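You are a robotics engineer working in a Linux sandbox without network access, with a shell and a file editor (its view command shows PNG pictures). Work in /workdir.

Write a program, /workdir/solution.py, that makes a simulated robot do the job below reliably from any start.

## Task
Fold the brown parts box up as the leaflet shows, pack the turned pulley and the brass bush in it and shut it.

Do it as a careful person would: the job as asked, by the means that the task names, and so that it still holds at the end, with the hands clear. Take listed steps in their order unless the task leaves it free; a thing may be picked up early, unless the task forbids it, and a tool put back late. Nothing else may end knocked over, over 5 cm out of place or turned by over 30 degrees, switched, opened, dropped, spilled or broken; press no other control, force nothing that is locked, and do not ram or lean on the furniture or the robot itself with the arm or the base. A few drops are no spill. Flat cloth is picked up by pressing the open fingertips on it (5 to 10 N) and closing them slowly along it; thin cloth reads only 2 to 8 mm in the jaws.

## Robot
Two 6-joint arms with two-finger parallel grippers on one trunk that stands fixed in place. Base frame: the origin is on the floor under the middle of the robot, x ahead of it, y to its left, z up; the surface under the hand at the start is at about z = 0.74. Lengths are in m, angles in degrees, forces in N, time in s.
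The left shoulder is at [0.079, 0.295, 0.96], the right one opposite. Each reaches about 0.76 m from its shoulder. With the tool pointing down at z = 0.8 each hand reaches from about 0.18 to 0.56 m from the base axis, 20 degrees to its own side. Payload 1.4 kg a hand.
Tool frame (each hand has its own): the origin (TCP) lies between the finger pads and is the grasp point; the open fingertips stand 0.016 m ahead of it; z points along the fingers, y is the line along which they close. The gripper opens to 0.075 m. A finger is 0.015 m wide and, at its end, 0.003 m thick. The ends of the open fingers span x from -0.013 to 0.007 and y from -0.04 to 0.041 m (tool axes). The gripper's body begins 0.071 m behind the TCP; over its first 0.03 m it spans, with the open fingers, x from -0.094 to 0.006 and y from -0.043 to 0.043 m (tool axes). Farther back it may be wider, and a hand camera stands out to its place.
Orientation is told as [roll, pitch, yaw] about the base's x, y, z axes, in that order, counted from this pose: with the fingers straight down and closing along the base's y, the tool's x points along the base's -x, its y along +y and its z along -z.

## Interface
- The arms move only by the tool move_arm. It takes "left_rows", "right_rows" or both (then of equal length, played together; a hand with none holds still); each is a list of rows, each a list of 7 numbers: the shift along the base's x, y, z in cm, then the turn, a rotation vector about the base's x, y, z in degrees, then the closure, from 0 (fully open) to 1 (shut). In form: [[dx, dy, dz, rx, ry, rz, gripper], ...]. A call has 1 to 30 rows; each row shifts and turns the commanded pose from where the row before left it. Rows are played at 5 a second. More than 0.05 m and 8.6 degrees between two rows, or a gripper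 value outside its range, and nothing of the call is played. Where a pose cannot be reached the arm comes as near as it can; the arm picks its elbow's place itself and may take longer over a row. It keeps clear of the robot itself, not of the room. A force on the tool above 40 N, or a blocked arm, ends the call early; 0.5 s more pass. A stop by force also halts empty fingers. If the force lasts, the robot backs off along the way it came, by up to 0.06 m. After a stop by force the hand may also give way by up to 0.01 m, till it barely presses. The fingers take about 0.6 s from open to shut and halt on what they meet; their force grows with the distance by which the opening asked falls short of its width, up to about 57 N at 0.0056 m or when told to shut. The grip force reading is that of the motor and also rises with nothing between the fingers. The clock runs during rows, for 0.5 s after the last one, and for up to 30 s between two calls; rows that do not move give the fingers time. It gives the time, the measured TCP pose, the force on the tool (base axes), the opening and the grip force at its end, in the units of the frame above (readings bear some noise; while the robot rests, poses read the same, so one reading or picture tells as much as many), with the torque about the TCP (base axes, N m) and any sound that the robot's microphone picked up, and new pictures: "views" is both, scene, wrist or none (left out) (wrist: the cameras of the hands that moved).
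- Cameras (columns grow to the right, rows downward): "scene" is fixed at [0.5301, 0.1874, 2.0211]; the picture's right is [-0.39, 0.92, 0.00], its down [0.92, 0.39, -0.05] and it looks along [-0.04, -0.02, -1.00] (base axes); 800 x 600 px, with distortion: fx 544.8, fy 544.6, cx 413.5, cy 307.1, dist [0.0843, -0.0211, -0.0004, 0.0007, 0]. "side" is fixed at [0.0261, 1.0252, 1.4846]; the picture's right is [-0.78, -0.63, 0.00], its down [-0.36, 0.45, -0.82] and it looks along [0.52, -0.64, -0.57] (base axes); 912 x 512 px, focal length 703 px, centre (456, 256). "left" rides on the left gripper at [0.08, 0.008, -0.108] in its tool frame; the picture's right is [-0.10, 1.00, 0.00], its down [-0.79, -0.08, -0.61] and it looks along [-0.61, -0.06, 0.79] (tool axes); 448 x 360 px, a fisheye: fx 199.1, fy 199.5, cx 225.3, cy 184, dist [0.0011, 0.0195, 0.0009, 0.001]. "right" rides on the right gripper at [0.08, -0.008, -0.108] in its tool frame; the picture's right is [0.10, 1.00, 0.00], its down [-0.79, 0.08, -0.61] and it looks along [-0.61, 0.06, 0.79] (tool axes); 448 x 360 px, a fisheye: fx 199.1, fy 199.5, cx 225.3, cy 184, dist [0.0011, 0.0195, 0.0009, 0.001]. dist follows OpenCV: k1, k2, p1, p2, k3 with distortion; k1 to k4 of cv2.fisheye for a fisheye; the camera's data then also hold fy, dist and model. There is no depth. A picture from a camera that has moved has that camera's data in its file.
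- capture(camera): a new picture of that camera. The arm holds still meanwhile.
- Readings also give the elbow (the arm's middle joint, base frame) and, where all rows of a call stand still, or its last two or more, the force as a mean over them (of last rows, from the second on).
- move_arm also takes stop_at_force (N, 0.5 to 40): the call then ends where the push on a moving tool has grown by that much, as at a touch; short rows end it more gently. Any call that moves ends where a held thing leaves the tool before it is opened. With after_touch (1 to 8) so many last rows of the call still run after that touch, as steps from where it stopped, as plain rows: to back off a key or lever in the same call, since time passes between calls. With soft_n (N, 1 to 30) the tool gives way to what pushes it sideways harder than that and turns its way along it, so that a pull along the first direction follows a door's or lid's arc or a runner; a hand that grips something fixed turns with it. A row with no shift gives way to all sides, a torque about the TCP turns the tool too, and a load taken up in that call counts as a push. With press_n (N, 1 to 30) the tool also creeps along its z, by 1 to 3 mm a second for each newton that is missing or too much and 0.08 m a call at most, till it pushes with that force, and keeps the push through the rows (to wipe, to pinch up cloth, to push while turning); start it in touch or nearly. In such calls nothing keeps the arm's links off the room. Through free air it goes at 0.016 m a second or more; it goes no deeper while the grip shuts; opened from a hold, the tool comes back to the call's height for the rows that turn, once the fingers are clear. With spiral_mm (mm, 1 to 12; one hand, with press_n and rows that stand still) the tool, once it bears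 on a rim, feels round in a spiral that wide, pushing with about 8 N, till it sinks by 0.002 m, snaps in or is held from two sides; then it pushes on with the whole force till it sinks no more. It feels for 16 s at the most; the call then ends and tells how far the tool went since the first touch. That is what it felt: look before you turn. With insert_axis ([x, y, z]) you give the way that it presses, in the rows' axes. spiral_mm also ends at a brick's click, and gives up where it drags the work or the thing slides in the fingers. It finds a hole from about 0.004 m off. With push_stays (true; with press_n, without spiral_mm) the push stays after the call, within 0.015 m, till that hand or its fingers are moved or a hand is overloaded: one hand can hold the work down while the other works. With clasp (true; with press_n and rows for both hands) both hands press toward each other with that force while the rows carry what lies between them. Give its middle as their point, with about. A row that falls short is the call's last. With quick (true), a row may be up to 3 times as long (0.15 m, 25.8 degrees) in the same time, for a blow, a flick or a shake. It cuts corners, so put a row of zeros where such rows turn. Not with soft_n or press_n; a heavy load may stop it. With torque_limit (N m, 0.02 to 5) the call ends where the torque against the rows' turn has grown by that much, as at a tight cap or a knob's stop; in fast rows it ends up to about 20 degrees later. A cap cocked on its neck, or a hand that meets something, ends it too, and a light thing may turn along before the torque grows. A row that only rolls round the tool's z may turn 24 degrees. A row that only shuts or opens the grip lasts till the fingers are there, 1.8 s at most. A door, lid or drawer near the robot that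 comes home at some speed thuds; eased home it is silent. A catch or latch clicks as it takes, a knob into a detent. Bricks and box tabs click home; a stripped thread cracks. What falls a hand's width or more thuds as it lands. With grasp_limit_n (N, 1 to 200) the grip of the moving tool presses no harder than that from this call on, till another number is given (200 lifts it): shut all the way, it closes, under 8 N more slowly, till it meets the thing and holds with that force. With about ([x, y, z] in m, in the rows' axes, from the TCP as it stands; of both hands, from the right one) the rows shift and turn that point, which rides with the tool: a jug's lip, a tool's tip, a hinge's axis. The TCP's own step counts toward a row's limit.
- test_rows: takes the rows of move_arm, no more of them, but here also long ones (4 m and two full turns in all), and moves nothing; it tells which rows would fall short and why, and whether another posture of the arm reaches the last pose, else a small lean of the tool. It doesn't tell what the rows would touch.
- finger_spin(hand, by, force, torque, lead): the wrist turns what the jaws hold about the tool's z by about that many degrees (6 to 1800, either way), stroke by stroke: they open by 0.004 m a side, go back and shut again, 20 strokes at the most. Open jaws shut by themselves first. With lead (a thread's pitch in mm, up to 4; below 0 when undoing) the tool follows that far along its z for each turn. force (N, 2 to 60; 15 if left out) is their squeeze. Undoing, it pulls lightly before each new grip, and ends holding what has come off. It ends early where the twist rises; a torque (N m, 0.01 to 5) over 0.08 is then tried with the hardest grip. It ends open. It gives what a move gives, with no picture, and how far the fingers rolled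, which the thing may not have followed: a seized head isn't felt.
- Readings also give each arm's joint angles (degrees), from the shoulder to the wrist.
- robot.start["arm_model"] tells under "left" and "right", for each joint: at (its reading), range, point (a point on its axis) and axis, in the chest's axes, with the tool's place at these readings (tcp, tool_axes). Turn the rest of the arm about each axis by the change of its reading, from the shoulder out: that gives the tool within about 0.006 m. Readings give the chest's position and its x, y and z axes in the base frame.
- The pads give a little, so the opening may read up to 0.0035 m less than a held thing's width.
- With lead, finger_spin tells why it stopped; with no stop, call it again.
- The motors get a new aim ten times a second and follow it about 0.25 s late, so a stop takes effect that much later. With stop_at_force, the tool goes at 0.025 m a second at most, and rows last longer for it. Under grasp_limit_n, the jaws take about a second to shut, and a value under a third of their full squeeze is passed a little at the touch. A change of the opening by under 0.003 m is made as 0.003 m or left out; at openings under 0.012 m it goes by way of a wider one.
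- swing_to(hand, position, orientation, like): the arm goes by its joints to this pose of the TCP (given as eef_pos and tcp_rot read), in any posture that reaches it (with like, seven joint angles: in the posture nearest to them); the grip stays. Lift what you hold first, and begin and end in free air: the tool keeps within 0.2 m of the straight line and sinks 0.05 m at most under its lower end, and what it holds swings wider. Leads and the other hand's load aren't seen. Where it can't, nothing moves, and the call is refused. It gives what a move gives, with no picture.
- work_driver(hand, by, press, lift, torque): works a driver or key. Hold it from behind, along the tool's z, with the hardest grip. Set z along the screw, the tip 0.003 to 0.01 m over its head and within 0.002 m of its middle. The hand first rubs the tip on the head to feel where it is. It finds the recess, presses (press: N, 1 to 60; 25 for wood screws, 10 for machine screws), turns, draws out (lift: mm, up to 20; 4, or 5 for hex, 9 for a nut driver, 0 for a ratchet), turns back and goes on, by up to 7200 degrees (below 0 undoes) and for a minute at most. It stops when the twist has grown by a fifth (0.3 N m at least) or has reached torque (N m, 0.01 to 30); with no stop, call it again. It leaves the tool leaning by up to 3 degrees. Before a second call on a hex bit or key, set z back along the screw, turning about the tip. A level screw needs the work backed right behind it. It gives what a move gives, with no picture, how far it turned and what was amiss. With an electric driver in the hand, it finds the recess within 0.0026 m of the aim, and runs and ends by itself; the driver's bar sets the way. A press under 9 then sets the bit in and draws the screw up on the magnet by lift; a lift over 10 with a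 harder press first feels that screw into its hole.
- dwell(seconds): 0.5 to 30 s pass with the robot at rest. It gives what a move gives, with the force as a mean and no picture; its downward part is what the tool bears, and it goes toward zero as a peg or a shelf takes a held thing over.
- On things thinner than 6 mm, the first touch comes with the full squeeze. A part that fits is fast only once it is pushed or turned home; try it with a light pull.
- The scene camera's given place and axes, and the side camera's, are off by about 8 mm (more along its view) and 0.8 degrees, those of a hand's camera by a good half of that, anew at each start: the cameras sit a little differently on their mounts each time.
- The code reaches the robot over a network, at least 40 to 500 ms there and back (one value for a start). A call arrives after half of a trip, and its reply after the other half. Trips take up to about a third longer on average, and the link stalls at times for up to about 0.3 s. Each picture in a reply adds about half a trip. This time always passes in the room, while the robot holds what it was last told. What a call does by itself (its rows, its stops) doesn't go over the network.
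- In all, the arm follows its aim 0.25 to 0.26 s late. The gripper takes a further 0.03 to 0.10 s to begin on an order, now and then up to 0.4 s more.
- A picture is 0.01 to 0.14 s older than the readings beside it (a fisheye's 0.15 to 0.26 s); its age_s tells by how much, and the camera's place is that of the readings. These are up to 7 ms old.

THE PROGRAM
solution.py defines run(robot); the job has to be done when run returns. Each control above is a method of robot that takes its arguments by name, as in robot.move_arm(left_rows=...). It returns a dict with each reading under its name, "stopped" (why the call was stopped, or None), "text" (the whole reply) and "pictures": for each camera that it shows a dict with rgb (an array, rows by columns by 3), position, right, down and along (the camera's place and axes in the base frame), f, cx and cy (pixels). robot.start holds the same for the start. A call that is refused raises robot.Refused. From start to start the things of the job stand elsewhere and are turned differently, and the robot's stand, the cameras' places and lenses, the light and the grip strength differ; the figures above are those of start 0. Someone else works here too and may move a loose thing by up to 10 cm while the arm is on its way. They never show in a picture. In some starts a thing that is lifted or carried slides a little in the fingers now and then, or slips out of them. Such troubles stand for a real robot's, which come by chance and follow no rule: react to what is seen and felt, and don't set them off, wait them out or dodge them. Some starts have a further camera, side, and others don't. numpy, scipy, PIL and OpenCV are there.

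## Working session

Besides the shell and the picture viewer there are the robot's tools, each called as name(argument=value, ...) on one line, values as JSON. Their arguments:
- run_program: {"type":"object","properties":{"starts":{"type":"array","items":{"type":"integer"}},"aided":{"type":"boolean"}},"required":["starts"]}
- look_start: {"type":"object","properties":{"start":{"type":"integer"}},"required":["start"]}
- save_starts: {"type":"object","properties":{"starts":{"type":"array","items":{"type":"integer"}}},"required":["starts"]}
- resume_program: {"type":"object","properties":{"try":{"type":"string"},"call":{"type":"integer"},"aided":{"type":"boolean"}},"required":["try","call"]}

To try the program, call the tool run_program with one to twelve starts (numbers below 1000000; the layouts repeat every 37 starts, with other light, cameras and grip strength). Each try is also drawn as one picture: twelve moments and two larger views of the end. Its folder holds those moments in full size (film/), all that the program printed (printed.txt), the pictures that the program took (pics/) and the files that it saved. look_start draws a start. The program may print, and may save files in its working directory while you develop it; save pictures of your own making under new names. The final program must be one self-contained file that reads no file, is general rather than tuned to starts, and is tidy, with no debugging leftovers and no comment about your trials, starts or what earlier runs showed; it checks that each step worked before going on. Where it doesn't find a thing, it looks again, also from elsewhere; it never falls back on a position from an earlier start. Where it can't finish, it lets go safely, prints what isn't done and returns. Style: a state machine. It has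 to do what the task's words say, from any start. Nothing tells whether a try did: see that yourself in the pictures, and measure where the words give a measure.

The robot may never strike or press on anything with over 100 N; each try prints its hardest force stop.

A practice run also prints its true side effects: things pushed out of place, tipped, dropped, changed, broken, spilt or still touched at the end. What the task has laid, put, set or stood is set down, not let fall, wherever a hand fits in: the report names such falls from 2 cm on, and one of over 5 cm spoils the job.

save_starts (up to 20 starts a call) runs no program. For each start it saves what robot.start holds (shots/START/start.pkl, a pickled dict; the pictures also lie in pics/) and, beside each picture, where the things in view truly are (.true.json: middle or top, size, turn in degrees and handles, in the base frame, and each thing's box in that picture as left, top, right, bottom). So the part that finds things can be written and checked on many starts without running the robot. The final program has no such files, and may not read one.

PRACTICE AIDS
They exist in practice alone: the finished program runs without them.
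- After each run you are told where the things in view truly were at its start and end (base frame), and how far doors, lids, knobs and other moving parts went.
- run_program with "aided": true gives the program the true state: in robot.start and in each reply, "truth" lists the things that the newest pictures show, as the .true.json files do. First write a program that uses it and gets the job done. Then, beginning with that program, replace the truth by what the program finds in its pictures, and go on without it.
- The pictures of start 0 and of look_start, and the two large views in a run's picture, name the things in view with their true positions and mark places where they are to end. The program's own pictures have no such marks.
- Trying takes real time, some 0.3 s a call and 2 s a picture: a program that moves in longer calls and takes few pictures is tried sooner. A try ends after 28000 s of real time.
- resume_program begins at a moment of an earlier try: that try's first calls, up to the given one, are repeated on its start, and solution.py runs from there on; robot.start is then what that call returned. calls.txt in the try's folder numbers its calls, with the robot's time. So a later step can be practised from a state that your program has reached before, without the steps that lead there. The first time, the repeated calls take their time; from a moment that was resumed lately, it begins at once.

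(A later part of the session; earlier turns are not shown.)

```bash
cd /workdir && cat src/a_base.py src/b_arm.py
```

```text
"""Fold the brown parts box, pack the pulley and the bush in it and shut it.

Lengths are in mm, angles in degrees and forces in N. "World" is the robot's base frame with z counted from the
table top. The box frame lies in the middle of the box's bottom: X across it, Y toward the lid, Z up.
"""
from collections import Counter, namedtuple
from contextlib import suppress
from copy import copy
from itertools import product

import cv2
import numpy as np
from scipy import ndimage
from scipy.spatial import cKDTree

HANDS = ('left', 'right')
TABLE_TOP = np.array([0, 0, 740.])
X, Y, Z = np.eye(3)


class Setback(Exception):
    """A step did not work out and may be tried again."""


class NoWay(Setback):
    """A hand cannot get to a pose."""


class Dropped(Setback):
    """A part left the fingers."""


# ---------------------------------------------------------------- geometry

def vec(x, y, z=0.):
    return np.array([x, y, z], float)


def sin(degrees):
    return np.sin(np.radians(degrees))


def cos(degrees):
    return np.cos(np.radians(degrees))


def atan2(y, x):
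    return np.degrees(np.arctan2(y, x))


def wrap(degrees):
    return (degrees + 180) % 360 - 180


def norm(v):
    return np.sqrt(np.sum(np.square(v), -1))


def dot(a, b):
    return np.sum(a * b, -1)


def cross(a, b):
    return a[..., [1, 2, 0]] * b[..., [2, 0, 1]] - a[..., [2, 0, 1]] * b[..., [1, 2, 0]]


def rotation(turn):
    """The matrix of a rotation vector."""
    return cv2.Rodrigues(np.radians(turn))[0]


def turn_of(R):
    """The rotation vector of a matrix."""
    w = vec(R[2, 1] - R[1, 2], R[0, 2] - R[2, 0], R[1, 0] - R[0, 1]) / 2
    size = norm(w)
    if size < 1e-3:
        return np.degrees(w if np.trace(R) > 0 else cv2.Rodrigues(R)[0].ravel())
    return w / size * atan2(size, (np.trace(R) - 1) / 2)


def about_z(yaw):
    c, s = cos(yaw), sin(yaw)
    return np.stack([c, -s, 0 * c, s, c, 0 * c, 0 * c, 0 * c, 0 * c + 1], -1).reshape(np.shape(yaw) + (3, 3))


def nearest_rotation(M):
    u, _, v = np.linalg.svd(np.array(M, float))
    return u @ v


def placed(places, points):
    """Where points (n, 3) of the box frame are when the box is at places (..., 3), each x, y and yaw."""
    places = np.asarray(places)
    return points @ about_z(places[..., 2]).swapaxes(-1, -2) + (places * (1, 1, 0))[..., None, :]


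def distance(places, goal):
    """How far places are from a goal, with a degree counted as 2.5 mm."""
    offset = places - goal
    return np.hypot(norm(offset[..., :2]), 2.5 * wrap(offset[..., 2]))


def way_between(start, end, count):
    return start + np.linspace(0, 1, count)[:, None] * vec(*(end - start)[:2], wrap(end[2] - start[2]))


def grid(*axes):
    return np.stack(np.meshgrid(*axes, indexing='ij'), -1).reshape(-1, len(axes)).astype(float)


def span(half, step):
    return np.arange(-half, half + step / 2, step)


def sweep(start, end, step):
    """Even values from start to end that lie no more than a step apart."""
    return np.linspace(start, end, int(abs(end - start) / step) + 2)


def other(hand):
    return HANDS[hand == 'left']


# ---------------------------------------------------------------- the box

CARD = 3.
Panel = namedtuple('Panel', 'parent hinge out outline')


def die_cut():
    """The panels of the flat blank: parent, middle of the hinge, direction away from it and outline."""
    def whole(half):
        return half + [(-x, y) for x, y in half[::-1]]

    panels = {
        'bottom': (None, (0, 0), (0, 1), whole([(91.5, -61.5), (91.5, 61.5)])),
        'front wall': ('bottom', (0, -61.5), (0, -1), whole([(93, -61.5), (93, -119.6)])),
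        'wall top': ('front wall', (0, -119.6), (0, -1), whole([(89, -119.6), (89, -126.4)])),
        'inner wall': ('wall top', (0, -126.4), (0, -1), whole([
            (88.7, -126.4), (86, -183.6), (68, -183.6), (66, -187), (35, -187), (33, -183.6)])),
        'back wall': ('bottom', (0, 61.5), (0, 1), whole([(93, 61.5), (93, 119.6)])),
        'lid': ('back wall', (0, 119.6), (0, 1), whole([(87, 119.6), (87, 232.5)])),
        'flap': ('lid', (0, 232.5), (0, 1), whole([(82, 232.5), (70.5, 282.5)]))}
    ear = np.array([(94.7, 58.3), (147.7, 58.3), (147.7, 99.5), (137.6, 118.5), (94.7, 118.5)])
    side = np.array([(91.5, -58.3), (149.7, -58.3), (149.7, 58.3), (91.5, 58.3)])
    wing = np.array([(87, 125.2), (97.4, 128.1), (108.8, 135.7), (121, 151.3), (131.1, 169.4), (136.8, 183.5),
                     (136.8, 207), (87, 226.2)])
    for name, sx in zip(HANDS, (-1, 1)):
        panels[name + ' side'] = 'bottom', (91.5 * sx, 0), (sx, 0), side * (sx, 1)
        panels[name + ' wing'] = 'lid', (87 * sx, 191), (sx, 0), wing * (sx, 1)
        for end, sy in ('front', -1), ('back', 1):
            panels[f'{name} {end} ear'] = name + ' side', (121 * sx, 58.3 * sy), (0, sy), ear * (sx, sy)
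    return {name: Panel(parent, vec(*hinge, CARD / 2), vec(*out), np.array(outline, float))
            for name, (parent, hinge, out, outline) in panels.items()}


PANELS = die_cut()
NAMES = list(PANELS)
BLANK_CORNER = np.array([-200, -240])
BLANK_MIDDLE = vec(0, 45)


def draw_blank():
    """A map of the flat blank with 1 mm cells that holds each panel's number, or -1."""
    cells = np.full((580, 400), -1, np.int32)
    for number, panel in enumerate(PANELS.values()):
        cv2.fillPoly(cells, [np.rint(panel.outline - BLANK_CORNER).astype(np.int32)], number)
    return cells


BLANK = draw_blank()
BLANK_DEPTH = ndimage.distance_transform_edt(ndimage.binary_closing(BLANK >= 0, iterations=2))


def on_blank(cells, points):
    """What a map of the flat blank holds at these points."""
    column, row = np.moveaxis(np.rint(points[..., :2] - BLANK_CORNER).astype(int), -1, 0)
    return cells[np.clip(row, 0, len(cells) - 1), np.clip(column, 0, cells.shape[1] - 1)]


def panel_frame(name, angles):
    """The rotation and shift that take a panel from the flat blank to its folded place."""
    R, shift = np.eye(3), np.zeros(3)
    while name != 'bottom':
        panel = PANELS[name]
        if angles.get(name):
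            fold = rotation(cross(panel.out, Z) * angles[name])
            R, shift = fold @ R, fold @ (shift - panel.hinge) + panel.hinge
        name = panel.parent
    return R, shift


def folded(name, points, angles):
    """Where points of a panel, given on the flat blank, are with the hinges at these angles."""
    R, shift = panel_frame(name, angles)
    return np.asarray(points, float) @ R.T + shift


def card_points(angles, step=20):
    """Points spread over the whole card."""
    flat = grid(np.linspace(-146, 146, 300 // step + 1), np.linspace(-182, 280, 470 // step + 1), [CARD / 2])
    owner = on_blank(BLANK, flat)
    return np.vstack([folded(name, flat[owner == number], angles) for number, name in enumerate(NAMES)])


def springs_back_to(held):
    """The angle at which a crease stays after it was held at a larger one."""
    return max(0., .65 * (held - 11.4))


# ---------------------------------------------------------------- the arms

DOWN = np.diag([-1., 1, -1])
FULL_OPENING = 75.2
TIP = vec(-2, 0, 16)
NO_FORCE = np.zeros(3)

# A waypoint: the tool's `point` goes to `at` in steps of `step` and exerts `force` there.
Pose = namedtuple('Pose', 'at turn opening force step point', defaults=(None, NO_FORCE, 30, TIP))
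Step = namedtuple('Step', 'joints opening force point')

# Balls (x, y, z, radius) round the hand's outermost parts in the tool frame, then the radii of those round the arm.
HAND_BALLS = np.array([
    (-2, 0, 8, 6), (-37, 10, -43, 5), (-37, -10, -43, 5), (2, 68, -54, 4), (2, -68, -54, 4), (-95, 58, -61, 5),
    (-95, -58, -61, 5), (-66, 68, -56, 3), (-66, -68, -56, 3), (-49, 0, -157, 34), (96, 0, -118, 7),
    (33, 0, -120, 7), (-35, 0, -198, 39), (-95, 0, -104, 7)], float)
RADII = np.r_[HAND_BALLS[:, 3], 33, 36, 50, 38, 36, 83]
TRUNK_FRONT, TRUNK_TOP = 158, 149


def pointing(heading, lean=0, toward=X, tilt=0):
    """Fingers down, the camera behind them as seen along `heading`; then they are swung by `lean` toward a
    direction and by `tilt` toward the heading."""
    ahead = vec(cos(heading), sin(heading))
    return rotation(cross(ahead, Z) * tilt) @ rotation(cross(toward, Z) * lean) @ about_z(heading) @ DOWN


def pad_point(turn, toward, opening):
    """The lowest corner of the pad of the finger that lies in that direction, in the tool frame."""
    return TIP + vec(5 * np.clip(-turn[2, 0] / .1, 0, 1), np.sign(turn[:, 1] @ toward) * opening / 2)


def in_world(place, pose):
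    R = about_z(place[2])
    return pose._replace(at=R @ pose.at + vec(*place[:2]), turn=R @ pose.turn, force=R @ pose.force)


def stated_camera(picture):
    axes = nearest_rotation([picture[axis] for axis in ('right', 'down', 'along')]).T
    return np.array(picture['position']) * 1e3 - TABLE_TOP, axes


class Arm:
    """One arm: its kinematics with calibrated errors, and what it was last told."""

    # Joint offsets 6, sag 3, backlash 6, camera turn 3 and shift 3, mount tilt 2 and shift 3, link lengths 2.
    ERROR_SPREAD = np.r_[1, 1, 1, 2, 2, 2, .1, .15, .6, [.1] * 6, [.45] * 3, 2, 2, 4, .6, .6, 2, 2, 2, 1.5, 1.5]
    USUAL_ERRORS = np.r_[[0] * 6, .03, 0, .4, -.15, -.05, -.03, -.06, -.1, -.08, [0] * 13]
    STIFFNESS = np.radians([80e3, 80e3, 80e3, 10e3, 10e3, 10e3])
    FRICTION_LAG = np.array([.35, 1.2, .8, .75, .75, .62])
    DROOP = np.array([.1, .15, .1, 0, 0, .1])
    JOINTS = [0, 1, 3, 4, 5, 6]
    SHOULDER, UPPER_ARM, FOREARM, WRIST, WRIST_IN_TOOL = 20, 264, 252, 74, vec(-44, 0, -167)

    def __init__(self, hand, start):
        model = start['arm_model'][hand]
        chest = np.array(start['chest position']) * 1e3 - TABLE_TOP
        self.hand = hand
        self.zero = np.array(model['at'])[self.JOINTS]
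        self.low, self.high = np.array(model['range'])[self.JOINTS].T
        self.points = np.array(model['point'])[self.JOINTS] * 1e3 + chest
        self.axes = np.array(model['axis'])[self.JOINTS]
        self.axes /= norm(self.axes)[:, None]
        self.tcp = np.array(model['tcp']) * 1e3 + chest, nearest_rotation(np.transpose(model['tool_axes']))
        self.root = vec(*self.points[0, :2], self.points[1, 2])
        self.zero_angles = self.unfold(*self.tcp)[0]
        self.signs = np.sign([self.unfold(*self.chain(self.zero + nudge)[:2])[0] @ nudge - self.zero_angles @ nudge
                              for nudge in np.eye(6)])
        self.errors = self.USUAL_ERRORS.copy()
        self.joints, self.backlash = self.zero.copy(), np.zeros(6)
        self.read(start)
        self.aim = Step(self.joints, FULL_OPENING, NO_FORCE, TIP)
        self.forget_command()
        (eye, axes), (position, R) = stated_camera(start['pictures'][hand]), self.reading
        self.mount = R.T @ (eye - position), R.T @ axes

    def chain(self, joints):
        """Nominal TCP position and orientation, with the joints' axes and points."""
        R, shift, axes, points = np.eye(3), np.zeros(3), np.empty((6, 3)), np.empty((6, 3))
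        for i in range(6):
            axes[i], points[i] = R @ self.axes[i], R @ self.points[i] + shift
            R = R @ rotation(self.axes[i] * (joints[i] - self.zero[i]))
            shift = points[i] - R @ self.points[i]
        return R @ self.tcp[0] + shift, R @ self.tcp[1], axes, points

    def true(self, joints, backlash=0, errors=None):
        """The same with the calibrated errors."""
        errors = self.errors if errors is None else errors
        _, R, axes, points = self.chain(joints)
        centres = np.array([points[1:3].mean(0), points[2:4].mean(0), points[4], points[5] + 20 * R[:, 2]])
        weights = np.array([11.8, 9.8, 4.4, 10.8])
        bend = errors[:6] + errors[9:15] * backlash
        for i in 1, 2, 3:
            bend[i] += errors[5 + i] * axes[i] @ cross(Z, weights[i - 1:] @ (centres[i - 1:] - points[i])) / 1e3
        tcp, R, axes, points = self.chain(joints + bend)
        tcp = tcp + errors[26:] / (self.UPPER_ARM, self.FOREARM) @ np.diff(points[1:4], axis=0)
        tilt = rotation(vec(*errors[21:23]))
        return tilt @ (tcp - points[0]) + points[0] + errors[23:26], tilt @ R, axes, points

    def camera(self, joints, backlash, errors=None):
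        errors = self.errors if errors is None else errors
        tcp, R = self.true(joints, backlash, errors)[:2]
        return tcp + R @ (self.mount[0] + errors[18:21]), R @ self.mount[1] @ rotation(errors[15:18])

    def solve(self, tcp, R, joints, model, rounds=40):
        """Joint angles near the given ones for a TCP pose, and by how much they miss it."""
        for _ in range(rounds):
            now, R_now, axes, points = model(joints)
            miss = np.r_[tcp - now, 200 * np.radians(turn_of(R @ R_now.T))]
            if norm(miss) < .03:
                break
            J = np.hstack([cross(axes, now - points), 200 * axes]).T
            change = np.degrees(J.T @ np.linalg.solve(J @ J.T + 20 * np.eye(6), miss))
            joints = np.clip(joints + change * min(1, 23 / abs(change).max()), self.low + 1.2, self.high - 1.2)
        return joints, norm(miss)

    def unfold(self, tcp, R):
        """Closed-form posture for TCP poses (..., 3): its angles, the balls round the arm and the reach to spare."""
        along = R[..., 2]
        wrist = tcp + R @ self.WRIST_IN_TOOL
        azimuth = atan2(wrist[..., 1] - self.root[1], wrist[..., 0] - self.root[0])
        outward, sideways = about_z(azimuth)[..., 0], about_z(azimuth)[..., 1]
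        pitch = atan2(dot(along, outward), -along[..., 2])
        forward = outward * cos(pitch)[..., None] + Z * sin(pitch)[..., None]
        link = cross(forward, -sideways)
        knuckle, shoulder = wrist - self.WRIST * link, self.root + self.SHOULDER * outward
        line = knuckle - shoulder
        a, b, c = self.UPPER_ARM, self.FOREARM, np.clip(norm(line), 30, self.UPPER_ARM + self.FOREARM - .1)
        slope = atan2(line[..., 2], dot(line, outward))
        upper = slope + np.degrees(np.arccos((a * a + c * c - b * b) / (2 * a * c)))
        lower = slope - np.degrees(np.arccos((b * b + c * c - a * a) / (2 * b * c)))
        angles = np.stack([azimuth, upper, upper - lower, lower - pitch,
                           atan2(dot(along, sideways), dot(along, link)),
                           atan2(dot(R[..., 1], forward), -dot(R[..., 0], forward))], -1)
        forearm = outward * cos(lower)[..., None] + Z * sin(lower)[..., None]
        arm = [*(knuckle + down * link + ahead * forward for down, ahead in ((87, 66), (55, 63), (2, 3))),
               *(knuckle - back * forearm + up * cross(forearm, sideways) for back, up in ((51, 19), (105, 29), (229, 42)))]
        hand = tcp[..., None, :] + HAND_BALLS[:, :3] @ R.swapaxes(-1, -2)
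        return angles, np.concatenate([hand, np.stack(arm, -2)], -2), a + b - norm(line)

    def posture(self, tcp, R):
        """Joint angles for TCP poses, the balls round the arm, and how many mm it is from its limits and the trunk."""
        angles, balls, spare = self.unfold(tcp, R)
        joints = self.zero + self.signs * (angles - self.zero_angles) - self.errors[:6]
        slack = np.minimum(joints - self.low, self.high - joints).min(-1)
        trunk = np.hypot(np.maximum(balls[..., 0] - TRUNK_FRONT, 0), np.maximum(balls[..., 2] - TRUNK_TOP, 0))
        trunk += np.minimum(np.maximum(balls[..., 0] - TRUNK_FRONT, balls[..., 2] - TRUNK_TOP), 0)
        return joints, balls, np.minimum(np.minimum(spare, 3 * (slack - 2)), (trunk - RADII).min(-1) - 6)

    def joints_for(self, pose, near=None):
        tcp = pose.at - pose.turn @ pose.point
        near = np.clip(self.posture(tcp, pose.turn)[0], self.low, self.high) if near is None else near
        joints, miss = self.solve(tcp, pose.turn, near, self.true)
        if miss > 6:
            raise NoWay(f'the {self.hand} hand cannot reach {np.rint(pose.at)}')
        return joints

    def read(self, reply):
        roll, pitch, yaw = reply[self.hand + '_tcp_rot']
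        self.reading = (np.array(reply[self.hand + '_eef_pos']) * 1e3 - TABLE_TOP,
                        rotation(Z * yaw) @ rotation(Y * pitch) @ rotation(X * roll) @ DOWN)
        joints = np.array(reply[self.hand + '_joint angles'])[self.JOINTS]
        finer = self.solve(*self.reading, joints, self.chain, 5)[0]
        joints = finer if abs(finer - joints).max() < 1.2 else joints
        self.backlash = np.clip(self.backlash + (joints - self.joints) / .25, -1, 1)
        self.joints, self.opening = joints, reply[self.hand + '_opening'] * 1e3

    def forget_command(self):
        """The robot counts the next rows from where the arm is."""
        self.command, self.heading_on = self.reading, np.zeros(6)

    def measured(self, point=TIP):
        tcp, R = self.true(self.joints, self.backlash)[:2]
        return Pose(tcp + R @ point, R, self.opening, point=point)

    def aimed(self, point=TIP):
        tcp, R = self.true(self.aim.joints)[:2]
        return Pose(tcp + R @ point, R, self.aim.opening, point=point)

    def steps(self, poses, last=None):
        """Straight moves through world poses, cut into steps of one row each."""
        last, steps = last or self.aim, []
        for pose in poses:
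            tcp, R = self.true(last.joints)[:2]
            at, turn, force, opening = tcp + R @ pose.point, turn_of(pose.turn @ R.T), last.force, pose.opening
            count = np.ceil(max(norm(pose.at - at) / pose.step, norm(turn) / 7.5, norm(pose.force - force) / 4, 1) - .01)
            for part in np.arange(1, count + 1) / count:
                between = pose._replace(at=at + (pose.at - at) * part, turn=rotation(turn * part) @ R)
                last = Step(self.joints_for(between, last.joints), last.opening if opening is None else opening,
                            force + (pose.force - force) * part, pose.point)
                steps.append(last)
        return steps

    def row(self, step):
        """The shift (cm) and turn for a step; the command leads it by what friction and the force take."""
        self.heading_on = np.clip(self.heading_on + (step.joints - self.aim.joints) / .1, -1, 1)
        self.aim = step
        tcp, R, axes, points = self.chain(step.joints)
        torque = cross(axes, tcp + R @ step.point - points) @ step.force
        lead = self.heading_on * self.FRICTION_LAG - self.DROOP + torque / self.STIFFNESS
        before, self.command = self.command, self.chain(step.joints + lead)[:2]
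        return np.r_[(self.command[0] - before[0]) / 10, turn_of(self.command[1] @ before[1].T)]


def gap_between(balls, other_balls):
    """The least distance between two arms."""
    return (norm(balls[..., :, None, :] - other_balls[..., None, :, :]) - RADII[:, None] - RADII).min((-1, -2))
```

```bash
cd /workdir && cat w/dbg.py w/cfg.py && cat w/t35.py w/t32.py
```

```text
"""dev harness: logs, truth comparison, checkpoints"""
import sys,os,pickle,time,shutil,json,traceback,functools
import numpy as np, cv2
import prog
from prog import *
CFG={}
exec(open('/workdir/w/cfg.py').read(),CFG)
OUT=None; STATE=dict(calls=0,time=0.,truth={},depth=0,job=None,nview=0)
SHORT={'left side':'ls','right side':'rs','left front ear':'lfe','right front ear':'rfe','left back ear':'lbe','right back ear':'rbe','front wall':'fw','wall top':'wt','inner wall':'iw','back wall':'bw','lid':'l','flap':'fl','left wing':'lw','right wing':'rw'}
TRUE={'flap':'lid flap','left wing':'left lid wing','right wing':'right lid wing'}
def log(*a):
    OUT.write('%4d %6.1f '%(STATE['calls'],STATE['time'])+' '*STATE['depth']+' '.join(fmt(x) for x in a)+'\n'); OUT.flush()
def fmt(x):
    if isinstance(x,np.ndarray): return '['+' '.join('%.1f'%v for v in x.ravel()[:9])+']'
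    if isinstance(x,(float,np.floating)): return '%.1f'%x
    if isinstance(x,Fold): return x.name
    if isinstance(x,Part): return x.name
    if isinstance(x,Pose): return fmt(x.at)
    if isinstance(x,dict): return ' '.join('%s%.0f'%(SHORT.get(k,k),v) for k,v in x.items() if abs(v)>1.5)
    if isinstance(x,list) and len(x)>3: return '[..%d]'%len(x)
    if isinstance(x,(tuple,list)): return '('+','.join(fmt(v) for v in x)+')'
    return str(x)
def true_place(T):
    b=T.get('brown parts box')
    if not b: return None
    c=np.array(b['centre'][:2]); y=np.radians(b['yaw'])
    P=[T['brown parts box '+n]['centre'][:2] for n in ('lid','inner wall','back wall','wall top','front wall','lid flap') if 'brown parts box '+n in T]+[c]
    P=np.array(P); yaw=b['yaw']
    if len(P)>2:
        u,s,v=np.linalg.svd(P-P.mean(0)); Y_=v[0]
        if Y_@np.array([-np.sin(y),np.cos(y)])<0: Y_=-Y_
        y2=np.degrees(np.arctan2(-Y_[0],Y_[1]))
        if abs(wrap(y2-yaw))<.7: yaw=y2
    return np.r_[c*1e3,yaw]
def true_angles(T):
    return {n:T['brown parts box '+TRUE.get(n,n)]['now'] for n in SHORT if 'brown parts box '+TRUE.get(n,n) in T}
def true_parts(T):
    return {k:np.array(T[n]['centre'])*1e3-TABLE_TOP for k,n in (('pulley','turned pulley'),('bush','brass bush')) if n in T}
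class Proxy:
    def __init__(s,r): s.r=r; s.start=r.start; s.Refused=r.Refused; s.aided='truth' in r.start
    def __getattr__(s,name):
        def call(**k):
            STATE['calls']+=1
            try: rep=getattr(s.r,name)(**k)
            except s.r.Refused as e:
                log('REFUSED',name,e); raise
            STATE['time']=rep.get('time',STATE['time']); STATE['reply']=rep
            if name=='capture' and 'truth' in rep: STATE['truth']={t['name']:t for t in rep['truth']}
            if rep.get('stopped'): log('STOPPED',rep['stopped'])
            for line in rep['text'].splitlines():
                if line.startswith('heard') or 'out of reach' in line: log('TEXT',line[:200])
            return rep
        return call
def peek(label='',cam='scene'):
    job=STATE['job']; r=job.rig.robot
    if not r.aided and cam=='scene' : return
    if cam=='side' and CFG.get('NOSIDE'): cam='scene'
    r.capture(camera=cam); T=STATE['truth']
    if T:
        now=dict(true_angles(T)); old=STATE.setdefault('shown',{}); new={k:v for k,v in now.items() if abs(v-old.get(k,0))>=1}; old.update(new)
        tp=true_place(T); tilt=T.get('brown parts box',{}).get('tilt'); moved=tp is not None and distance(tp,STATE.get('shownplace',tp+9))>1.4
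        if moved: STATE['shownplace']=tp
        log('TRUE',label,tp if moved else '','tilt%d'%tilt if tilt else '',' '.join('%s%.0f'%(SHORT[k],v) for k,v in new.items()),*[k[0]+fmt(v) for k,v in true_parts(T).items() if STATE['state'] in('pack','clear')])
def traced(cls,name,after=None,quiet=False):
    f=getattr(cls,name)
    @functools.wraps(f)
    def g(self,*a,**k):
        if not quiet: log(name,*a)
        STATE['depth']+=1
        try:
            res=f(self,*a,**k)
            if after: after(self,res,*a,**k)
            return res
        finally: STATE['depth']-=1
    setattr(cls,name,g)
def save_view(view,**extra):
    STATE['nview']+=1
    lens={k:v for k,v in view.lens.items() if k!='rgb'}
    pickle.dump(dict(lens=lens,png=cv2.imencode('.png',view.lens['rgb'][...,::-1])[1],arm=view.arm,table=[t.astype(np.int16) for t in view.table],truth=getattr(view,'truth',None),**extra),open('v%03d.pkl'%STATE['nview'],'wb'))
    return 'v%d'%STATE['nview']
def checkpoint():
    s,state=STATE['job'],STATE['state']
    robot,s.rig.robot=s.rig.robot,None; views,s.views=s.views,(s.views if state in('survey','calibrate','clear') else [])
    pickle.dump((s,state,STATE['calls']),open('s_%d.pkl'%(STATE['calls']),'wb')); s.rig.robot,s.views=robot,views
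def install():
    vi=View.__init__
    def view_init(s,*a,**k): vi(s,*a,**k); s.truth=STATE['truth']; s.table=a[2:]
    View.__init__=view_init
    fe=prog.fit_edges
    def fit(*a,**k): STATE['fit']=fe(*a,**k); return STATE['fit']
    prog.fit_edges=fit
    lo=Tracker.locate
    def locate(s,view,guesses=({},),calibrate=False):
        before=s.place; n=save_view(view,place=s.place,angles=dict(s.angles),guesses=guesses,calibrate=calibrate,spread=s.spread.copy(),kind='box'); t=time.process_time(); les=sum(s.lessons.values())
        ok=lo(s,view,guesses,calibrate); f=STATE['fit']; T=view.truth; tp=true_place(T) if T else None
        d=lambda a,b: vec(*(a-b)[:2],wrap(a[2]-b[2]))
        log('locate',n,view.arm.hand[0],'OK' if ok else 'FAIL','L'*(sum(s.lessons.values())-les),'m%d c%.2f s%.2f'%(f.matched,f.conflict,f.spill),s.place,'mv',d(s.place,before),*(('err',d(s.place,tp)) if tp is not None else ()),
            *(('|',{k:s.angles.get(k,0) for k in guesses[0]}) if guesses[0] else ()),*(('| T',{k:true_angles(T).get(k,999) for k in guesses[0]}) if T and guesses[0] else ()))
        if STATE['state'] not in('survey','calibrate','clear'): checkpoint()
        return ok
    Tracker.locate=locate
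    sp=Hands.spot_part
    fp=prog.find_part
    def find_part_(*a,**k): STATE['part']=fp(*a,**k); return STATE['part']
    prog.find_part=find_part_
    def spot_part(s,view,part,*a,**k):
        at=sp(s,view,part,*a,**k); n=save_view(view,kind='part',part=part.name,args=a); tp=true_parts(view.truth or {}).get(part.name); best,cl=STATE['part'][:2]
        log('spot',n,part,'OK' if at is not None else 'none','%.2f'%cl,best[:2],*(('err',(best-tp)[:2]) if tp is not None else ()))
        return at
    Hands.spot_part=spot_part
    for name in CFG.get('TRACE',()):
        if hasattr(Job,name): traced(Job,name,after=(lambda s,res,*a,n=name,**k: peek(n)) if name in CFG.get('PEEK',()) else None)
    if CFG.get('GO'):
        def after(s,res,hand,*poses,**k):
            if STATE.get('state') in CFG['GO']:
                p=poses[-1]; r=STATE['reply']
                log('go',hand[0],p.at,'miss',s.tip(hand,p.point)-p.at,*(('rot',turn_of(about_z(-s.box.place[2])@s.arms[hand].measured().turn@p.turn.T)) if CFG.get('ROT') else ()),'op',s.arms[hand].opening,'/%.0f'%r[hand+'_finger_force'],'F',np.array(r[hand+'_contact_force'])@about_z(s.box.place[2]))
                if STATE.get('state') in CFG.get('PEEKGO',()): peek(cam=CFG.get('CAM','scene'))
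        traced(Job,'go',after=after,quiet=True)
        go=Job.go
        def split(s,hand,*poses,**k):
            if CFG.get('SPLIT') and CFG['SPLIT'](STATE['state'],hand,sys._getframe(1).f_code.co_name):
                for p in poses[:-1]: go(s,hand,p,**{a:b for a,b in k.items() if a!='rest'})
                return go(s,hand,poses[-1],**k)
            return go(s,hand,*poses,**k)
        Job.go=split
    en=Job.enter
    def enter(s,state):
        STATE['state']=state; STATE['depth']=0
        checkpoint(); robot=s.rig.robot
        log('=====',state)
        if state==CFG.get('STOP'): peek('stop'); return 'done'
        try: return en(s,state)
        except (Setback,robot.Refused) as e:
            tb=traceback.extract_tb(e.__traceback__)
            log('SETBACK',e,'@',' '.join('%s:%d'%(f.name,f.lineno) for f in tb if f.filename.endswith('prog.py'))); peek('setback',CFG.get('CAM','scene'))
            if sum(s.setbacks.values())>=CFG.get('MAXSET',99): return 'done'
            raise
    Job.enter=enter
    if 'patch' in CFG: CFG['patch'](sys.modules[__name__])
def run(robot):
    global OUT
    OUT=open('out.txt','w'); shutil.copy('/workdir/w/prog.py','prog_used.txt'); install(); t0=time.time()
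    robot=Proxy(robot); STATE['truth']={t['name']:t for t in robot.start.get('truth',[])}; STATE['time']=robot.start.get('time',0)
    if CFG.get('RESUME'):
        job,state,STATE['calls']=pickle.load(open(CFG['RESUME'],'rb')); job.rig.robot=robot; state=CFG.get('STATE') or state
        if 'left_tcp_rot' in robot.start:
            for arm in job.arms.values(): arm.read(robot.start)
        job.__dict__.setdefault('near_misses',Counter()); job.__dict__.setdefault('station',None); job.box.__dict__.setdefault('foreign',.08)
        if job.planner: job.planner=Planner(job.rig,job.room)
    else: job,state=Job(robot),'survey'
    STATE['job']=job; STATE['state']=state
    try:
        if 'script' in CFG: CFG['script'](job,sys.modules[__name__])
        else: job.run(state)
    except Exception: log('CRASH',traceback.format_exc()); print(traceback.format_exc()[-400:])
    log('END setbacks',str(dict(job.setbacks)),'real %.0f s cpu %.0f s'%(time.time()-t0,time.process_time()))
def load_view(path):
    d=pickle.load(open(path,'rb')); d['view']=View(dict(d['lens'],rgb=cv2.imdecode(d['png'],1)[...,::-1]),d['arm'],*d.get('table',())); return d
TRACE='push_blank carry_box poke fold_over turn_ear pick set_down back_off raise_back_wall tuck seat_tabs'.split()
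PEEK='poke turn_ear fold_over raise_back_wall set_down seat_tabs tuck'.split()
CAM='scene'
MAXSET=3
"""all pushes of given runs: stance, way, predicted and actual move"""
import sys,pickle,glob,os,re; sys.path.insert(0,'/workdir/w')
from prog import *
np.set_printoptions(precision=0,suppress=True,linewidth=170)
for a in sys.argv[1:]:
    r_,s=a.split('_'); D='runs/%03d_start%s'%(int(r_),s); L=open(D+'/out.txt').read().splitlines(); P=None; n=0
    for k,l in enumerate(L):
        if ' push_blank ' in l and 'TRUE' not in l:
            n+=1
            if n>(3 if s=='29' else 9): break
            c=l.split()[0]; job=pickle.load(open(D+'/s_%s.pkl'%c,'rb'))[0]; P=job.planner
            (h,t,sp),way,after=P.push(job.box.place,P.places['sides'],list(job.parts.values()))
            d=way[-1]-way[0]; rel=wrap(atan2(d[1],d[0])-azimuth(job.arms[h],way[2]))
            nxt=' '.join(L[k+1:k+3]); mv=re.findall(r'mv \[([^\]]*)\]',nxt)
            print(a,c,h[0],t,sp,'at',way[0][:2],'len %.0f dir %.0f'%(norm(d),rel),'pred',after-job.box.place,'STOP' if 'STOPPED' in nxt else 'miss '+mv[-1])
"""push planning from real checkpoints with an imperfect push model"""
import sys,pickle,glob,os,time; sys.path.insert(0,'/workdir/w')
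from prog import *
np.set_printoptions(precision=0,suppress=True,linewidth=170)
for a in sys.argv[1:]:
    r_,s=a.split('_'); D='runs/%03d_start%s'%(int(r_),s)
    c=[l.split()[0] for l in open(D+'/out.txt') if '===== place' in l][0]
    job,state,calls=pickle.load(open(D+'/s_%s.pkl'%c,'rb')); t=time.time(); P=Planner(job.rig,job.room)
    for gain in (1,1),(.85,.75):
        place=job.box.place; out=[]
        for k in range(14):
            if P.suits('sides',place,2): break
            try: st,way,after=P.push(place,P.places['sides'],list(job.parts.values()))
            except Setback as e: out.append('STUCK'); break
            d=after-place; d[2]=wrap(d[2]); place=place+d*(gain[0],gain[0],gain[1]); out.append('%s%d/%d'%(st[0][0],*st[1:])+str(place))
        print(a,job.box.place,len(out),*out,'%.0fs'%(time.time()-t))
```

```bash
cd /workdir && cat src/c_view.py | sed -n 1,209p
```

```text
# ---------------------------------------------------------------- pictures

class View:
    """A picture, balanced so that the table top is grey of brightness 1, and where it was taken from."""

    BROWN, DARK = .125, .55
    AHEAD = grid(np.arange(200, 720, 8), np.arange(-380, 560, 8), [0])

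    def __init__(self, picture, arm=None, table=AHEAD):
        self.lens, self.arm = picture, copy(arm)
        self.fisheye = picture.get('model') == 'fisheye'
        self.camera = stated_camera(picture)
        self.refresh()
        self.rgb = picture['rgb'].astype(np.float32)
        self.rgb /= self.table_colour(table)
        self.light = self.rgb.mean(2)
        self.chroma = chroma(self.rgb)
        self.brown = (self.chroma > self.BROWN) & (self.light > .2)
        self.votes = np.where(self.brown, 1, np.where(self.light > self.DARK, -1, 0)).astype(np.float32)

    def refresh(self):
        """Takes a hand camera's pose from its arm's latest calibration."""
        if self.arm:
            self.camera = self.arm.camera(self.arm.joints, self.arm.backlash)
        return self

    def table_colour(self, table):
        pixels = self.project(table)
        colours = sample(self.rgb, pixels)
        beyond_fingers = pixels[:, 1] < self.lens['cy'] - 25 if self.fisheye else True
        lit = colours.mean(1) > 25
        colours = colours[lit & beyond_fingers if np.sum(lit & beyond_fingers) > 200 else lit]
        if len(colours) < 30:
            return np.full(3, 110, np.float32)
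        colours = colours[chroma(colours) < np.percentile(chroma(colours), 15) + .05]
        level = np.log(colours.mean(1))
        steps = np.linspace(*np.percentile(level, [30, 95]), 20)
        usual = steps[np.argmax((abs(level - steps[:, None]) < .15).sum(1))]
        return np.median(colours[abs(level - usual) < .15], 0)

    def project(self, points, camera=None):
        position, R = camera or self.camera
        x, y, z = np.moveaxis((points - position) @ R, -1, 0)
        k = self.lens.get('dist')
        if self.fisheye:
            r = np.hypot(x, y) + 1e-9
            angle = np.arctan2(r, z)
            a2 = angle * angle
            scale = angle * (1 + a2 * (k[0] + a2 * (k[1] + a2 * (k[2] + a2 * k[3])))) / r
            u, v = x * scale, y * scale
        else:
            u, v = x / np.maximum(z, 1), y / np.maximum(z, 1)
            if k is not None:
                r2 = np.minimum(u * u + v * v, 1.5)
                scale = 1 + r2 * (k[0] + r2 * (k[1] + r2 * k[4]))
                u, v = (u * scale + 2 * k[2] * u * v + k[3] * (r2 + 2 * u * u),
                        v * scale + 2 * k[3] * u * v + k[2] * (r2 + 2 * v * v))
        f = self.lens['f']
        return np.clip(np.stack([f * u + self.lens['cx'], self.lens.get('fy', f) * v + self.lens['cy']], -1), -3e3, 3e3)


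def chroma(rgb):
    return (rgb[..., 0] - rgb[..., 2]) / (rgb.sum(-1) + .05)


def sample(image, pixels):
    """What an image holds at these pixels; 0 outside it."""
    flat = pixels.reshape(-1, 2).astype(np.float32)
    padded = np.pad(flat, ((0, -len(flat) % 1024), (0, 0))).reshape(-1, 1024, 2)
    values = cv2.remap(image, padded, None, cv2.INTER_LINEAR).reshape((-1,) + image.shape[2:])
    return values[:len(flat)].reshape(pixels.shape[:-1] + image.shape[2:])


# ---------------------------------------------------------------- finding the box in a picture

def rim_of_blank():
    """Points along the outline of each panel, with the outward direction (none at corners) and the panel."""
    rows = []
    for number, panel in enumerate(PANELS.values()):
        following = np.roll(panel.outline, -1, 0)
        sense = np.sign(np.sum(panel.outline[:, 0] * following[:, 1] - panel.outline[:, 1] * following[:, 0]))
        for a, b in zip(panel.outline, following):
            out = cross(vec(*(b - a)), Z) * sense / norm(b - a)
            count = max(1, round(norm(b - a) / 5))
            rows += [[*(a + (b - a) * k / count), CARD / 2, *(out * (k > 0)), number] for k in range(count)]
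    rows = np.array(rows)
    return rows[:, :3], rows[:, 3:6], rows[:, 6].astype(int)


RIM, RIM_OUT, RIM_PANEL = rim_of_blank()


class Outline:
    """How the box looks from a camera given in the box frame."""

    def __init__(self, view, camera, angles):
        frames = [panel_frame(name, angles) for name in NAMES]
        R, shift = (np.array(part)[RIM_PANEL] for part in zip(*frames))
        middle, self.face = dot(R, RIM[:, None]) + shift, R[..., 2]
        self.points = middle + self.face * np.sign(dot(camera[0] - middle, self.face))[:, None] * CARD / 2
        self.out = dot(R, RIM_OUT[:, None])
        self.view, self.camera = view, camera
        self.pixels = view.project(self.points, camera)

    def shadow(self):
        """The pixels that the card covers."""
        mask = np.zeros(self.view.light.shape, np.uint8)
        for number in range(len(NAMES)):
            cv2.fillPoly(mask, [np.rint(self.pixels[RIM_PANEL == number] * 16).astype(np.int32)], 255, shift=4)
        return mask

    def contour(self):
        """Which points lie on the card's outer contour, and the contour's normals in the picture."""
        along = self.view.project(self.points + cross(self.out, self.face), self.camera) - self.pixels
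        normal = along[:, ::-1] * (1, -1) / (norm(along)[:, None] + 1e-9)
        outward = dot(self.view.project(self.points + self.out, self.camera) - self.pixels, normal)
        normal *= np.sign(outward)[:, None]
        beyond = sample(self.shadow(), self.pixels[:, None] + normal[:, None] * np.array([[1.6], [3], [6]]))
        return (abs(outward) > .12) & (beyond.max(1) < 128), normal

    def support(self):
        return float(self.view.votes[self.shadow() > 0].sum())

    def conflict(self):
        """The share of the covered pixels that show something other than card."""
        votes = self.view.votes[cv2.erode(self.shadow(), np.ones((3, 3))) > 0]
        return np.sum(votes < 0) / (np.sum(votes != 0) + 1)

    def spill(self):
        """The share of the contour beyond which the picture still shows card."""
        usable, normal = self.contour()
        votes = sample(self.view.votes, self.pixels[:, None] + normal[:, None] * np.array([[3], [6]]))[usable].min(1)
        return np.sum(votes > .5) / (np.sum(abs(votes) > .5) + 1)


def in_box_frame(place, camera):
    R = about_z(place[2])
    return (camera[0] - vec(*place[:2])) @ R, R.T @ camera[1]


def match_places(view, places, guess, angles):
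    """How well the picture agrees with the box being at each of these places."""
    outline = Outline(view, in_box_frame(guess, view.camera), angles)
    ring = (outline.points + 14 * outline.out)[outline.contour()[0]][::3]
    card = card_points(angles, 28)
    points, wanted = np.vstack([card, ring]), np.r_[np.ones(len(card)), -np.ones(len(ring))].astype(np.float32)
    scores = []
    for some in np.array_split(places, len(places) // 2000 + 1):
        votes = sample(view.votes, view.project(placed(some, points))) * wanted
        scores.append(np.where(votes < 0, 2.5 * votes, votes).sum(1))
    return np.concatenate(scores) / len(points)


def find_edges(view, pixels, normal, reach):
    """Where the brown ends along each normal, within reach, and whether that is a clear edge."""
    offsets = np.arange(-reach - 4, reach + 4.1, .5)
    beside = normal[:, None, None, ::-1] * (1, -1) * np.array([[-1.5], [0], [1.5]])
    colours = sample(view.rgb, pixels[:, None, None] + offsets[:, None, None] * normal[:, None, None] + beside).mean(2)
    light, warmth, brown = colours.mean(2), colours[..., 0] - colours[..., 2], chroma(colours) > view.BROWN

    def at(profile, shift):
        return profile[:, 8 + shift:len(offsets) - 8 + shift]

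    inner = at(light, -5)
    drop = (at(warmth, -2) - at(warmth, 2)) / (inner + .05)
    drop *= at(brown, -4) & at(brown, -7) & ~at(brown, 8) & (at(light, 8) > .45) & (inner > .2)
    best = np.argmax(drop, 1)
    rows, peak = np.arange(len(best)), np.clip(best, 1, drop.shape[1] - 2)
    before, top, after = drop[rows, peak - 1], drop[rows, peak], drop[rows, peak + 1]
    finer = np.clip((before - after) / np.minimum(before + after - 2 * top, -1e-6), -1, 1) / 4
    return offsets[8 + peak] + finer, (top > .15) & (best == peak)


Fit = namedtuple('Fit', 'change spread angles matched conflict spill')


def fit_edges(view, camera, camera_spread, angles, doubts, reaches):
    """Corrects the camera's pose in the box frame and the doubted hinge angles till the edges match."""
    def outline_at(x):
        return Outline(view, (camera[0] + x[:3], camera[1] @ rotation(x[3:6])), angles_at(x))

    def angles_at(x):
        return {**angles, **{name: angles.get(name, 0) + change for name, change in zip(doubts, x[6:])}}

    x = np.zeros(6 + len(doubts))
    prior = np.diag(np.r_[np.zeros(6), [doubt ** -2. for doubt in doubts.values()]])
    prior[:6, :6] = np.linalg.inv(camera_spread)
    for reach in reaches:
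        outline = outline_at(x)
        usable, normal = outline.contour()
        miss, clear = find_edges(view, outline.pixels, normal, reach)
        used = usable & clear
        if used.sum() < 25:
            return Fit(x[:6], camera_spread, angles, 0, 1, 1)
        miss = miss[used]
        J = np.stack([dot(outline_at(x + nudge).pixels - outline.pixels, normal)[used] / .05
                      for nudge in .05 * np.eye(len(x))], 1)
        change = np.zeros(len(x))
        for _ in range(6):
            left = miss - J @ change
            scale = max(.5, 1.5 * np.median(abs(left)))
            weighted = J.T / (4 * (scale ** 2 + left ** 2))
            information = weighted @ J + prior
            change = np.linalg.solve(information, weighted @ miss - prior @ x)
        x = x + change
    outline = outline_at(x)
    return Fit(x[:6], np.linalg.inv(information), angles_at(x), np.sum(abs(left) < 1), outline.conflict(), outline.spill())
```

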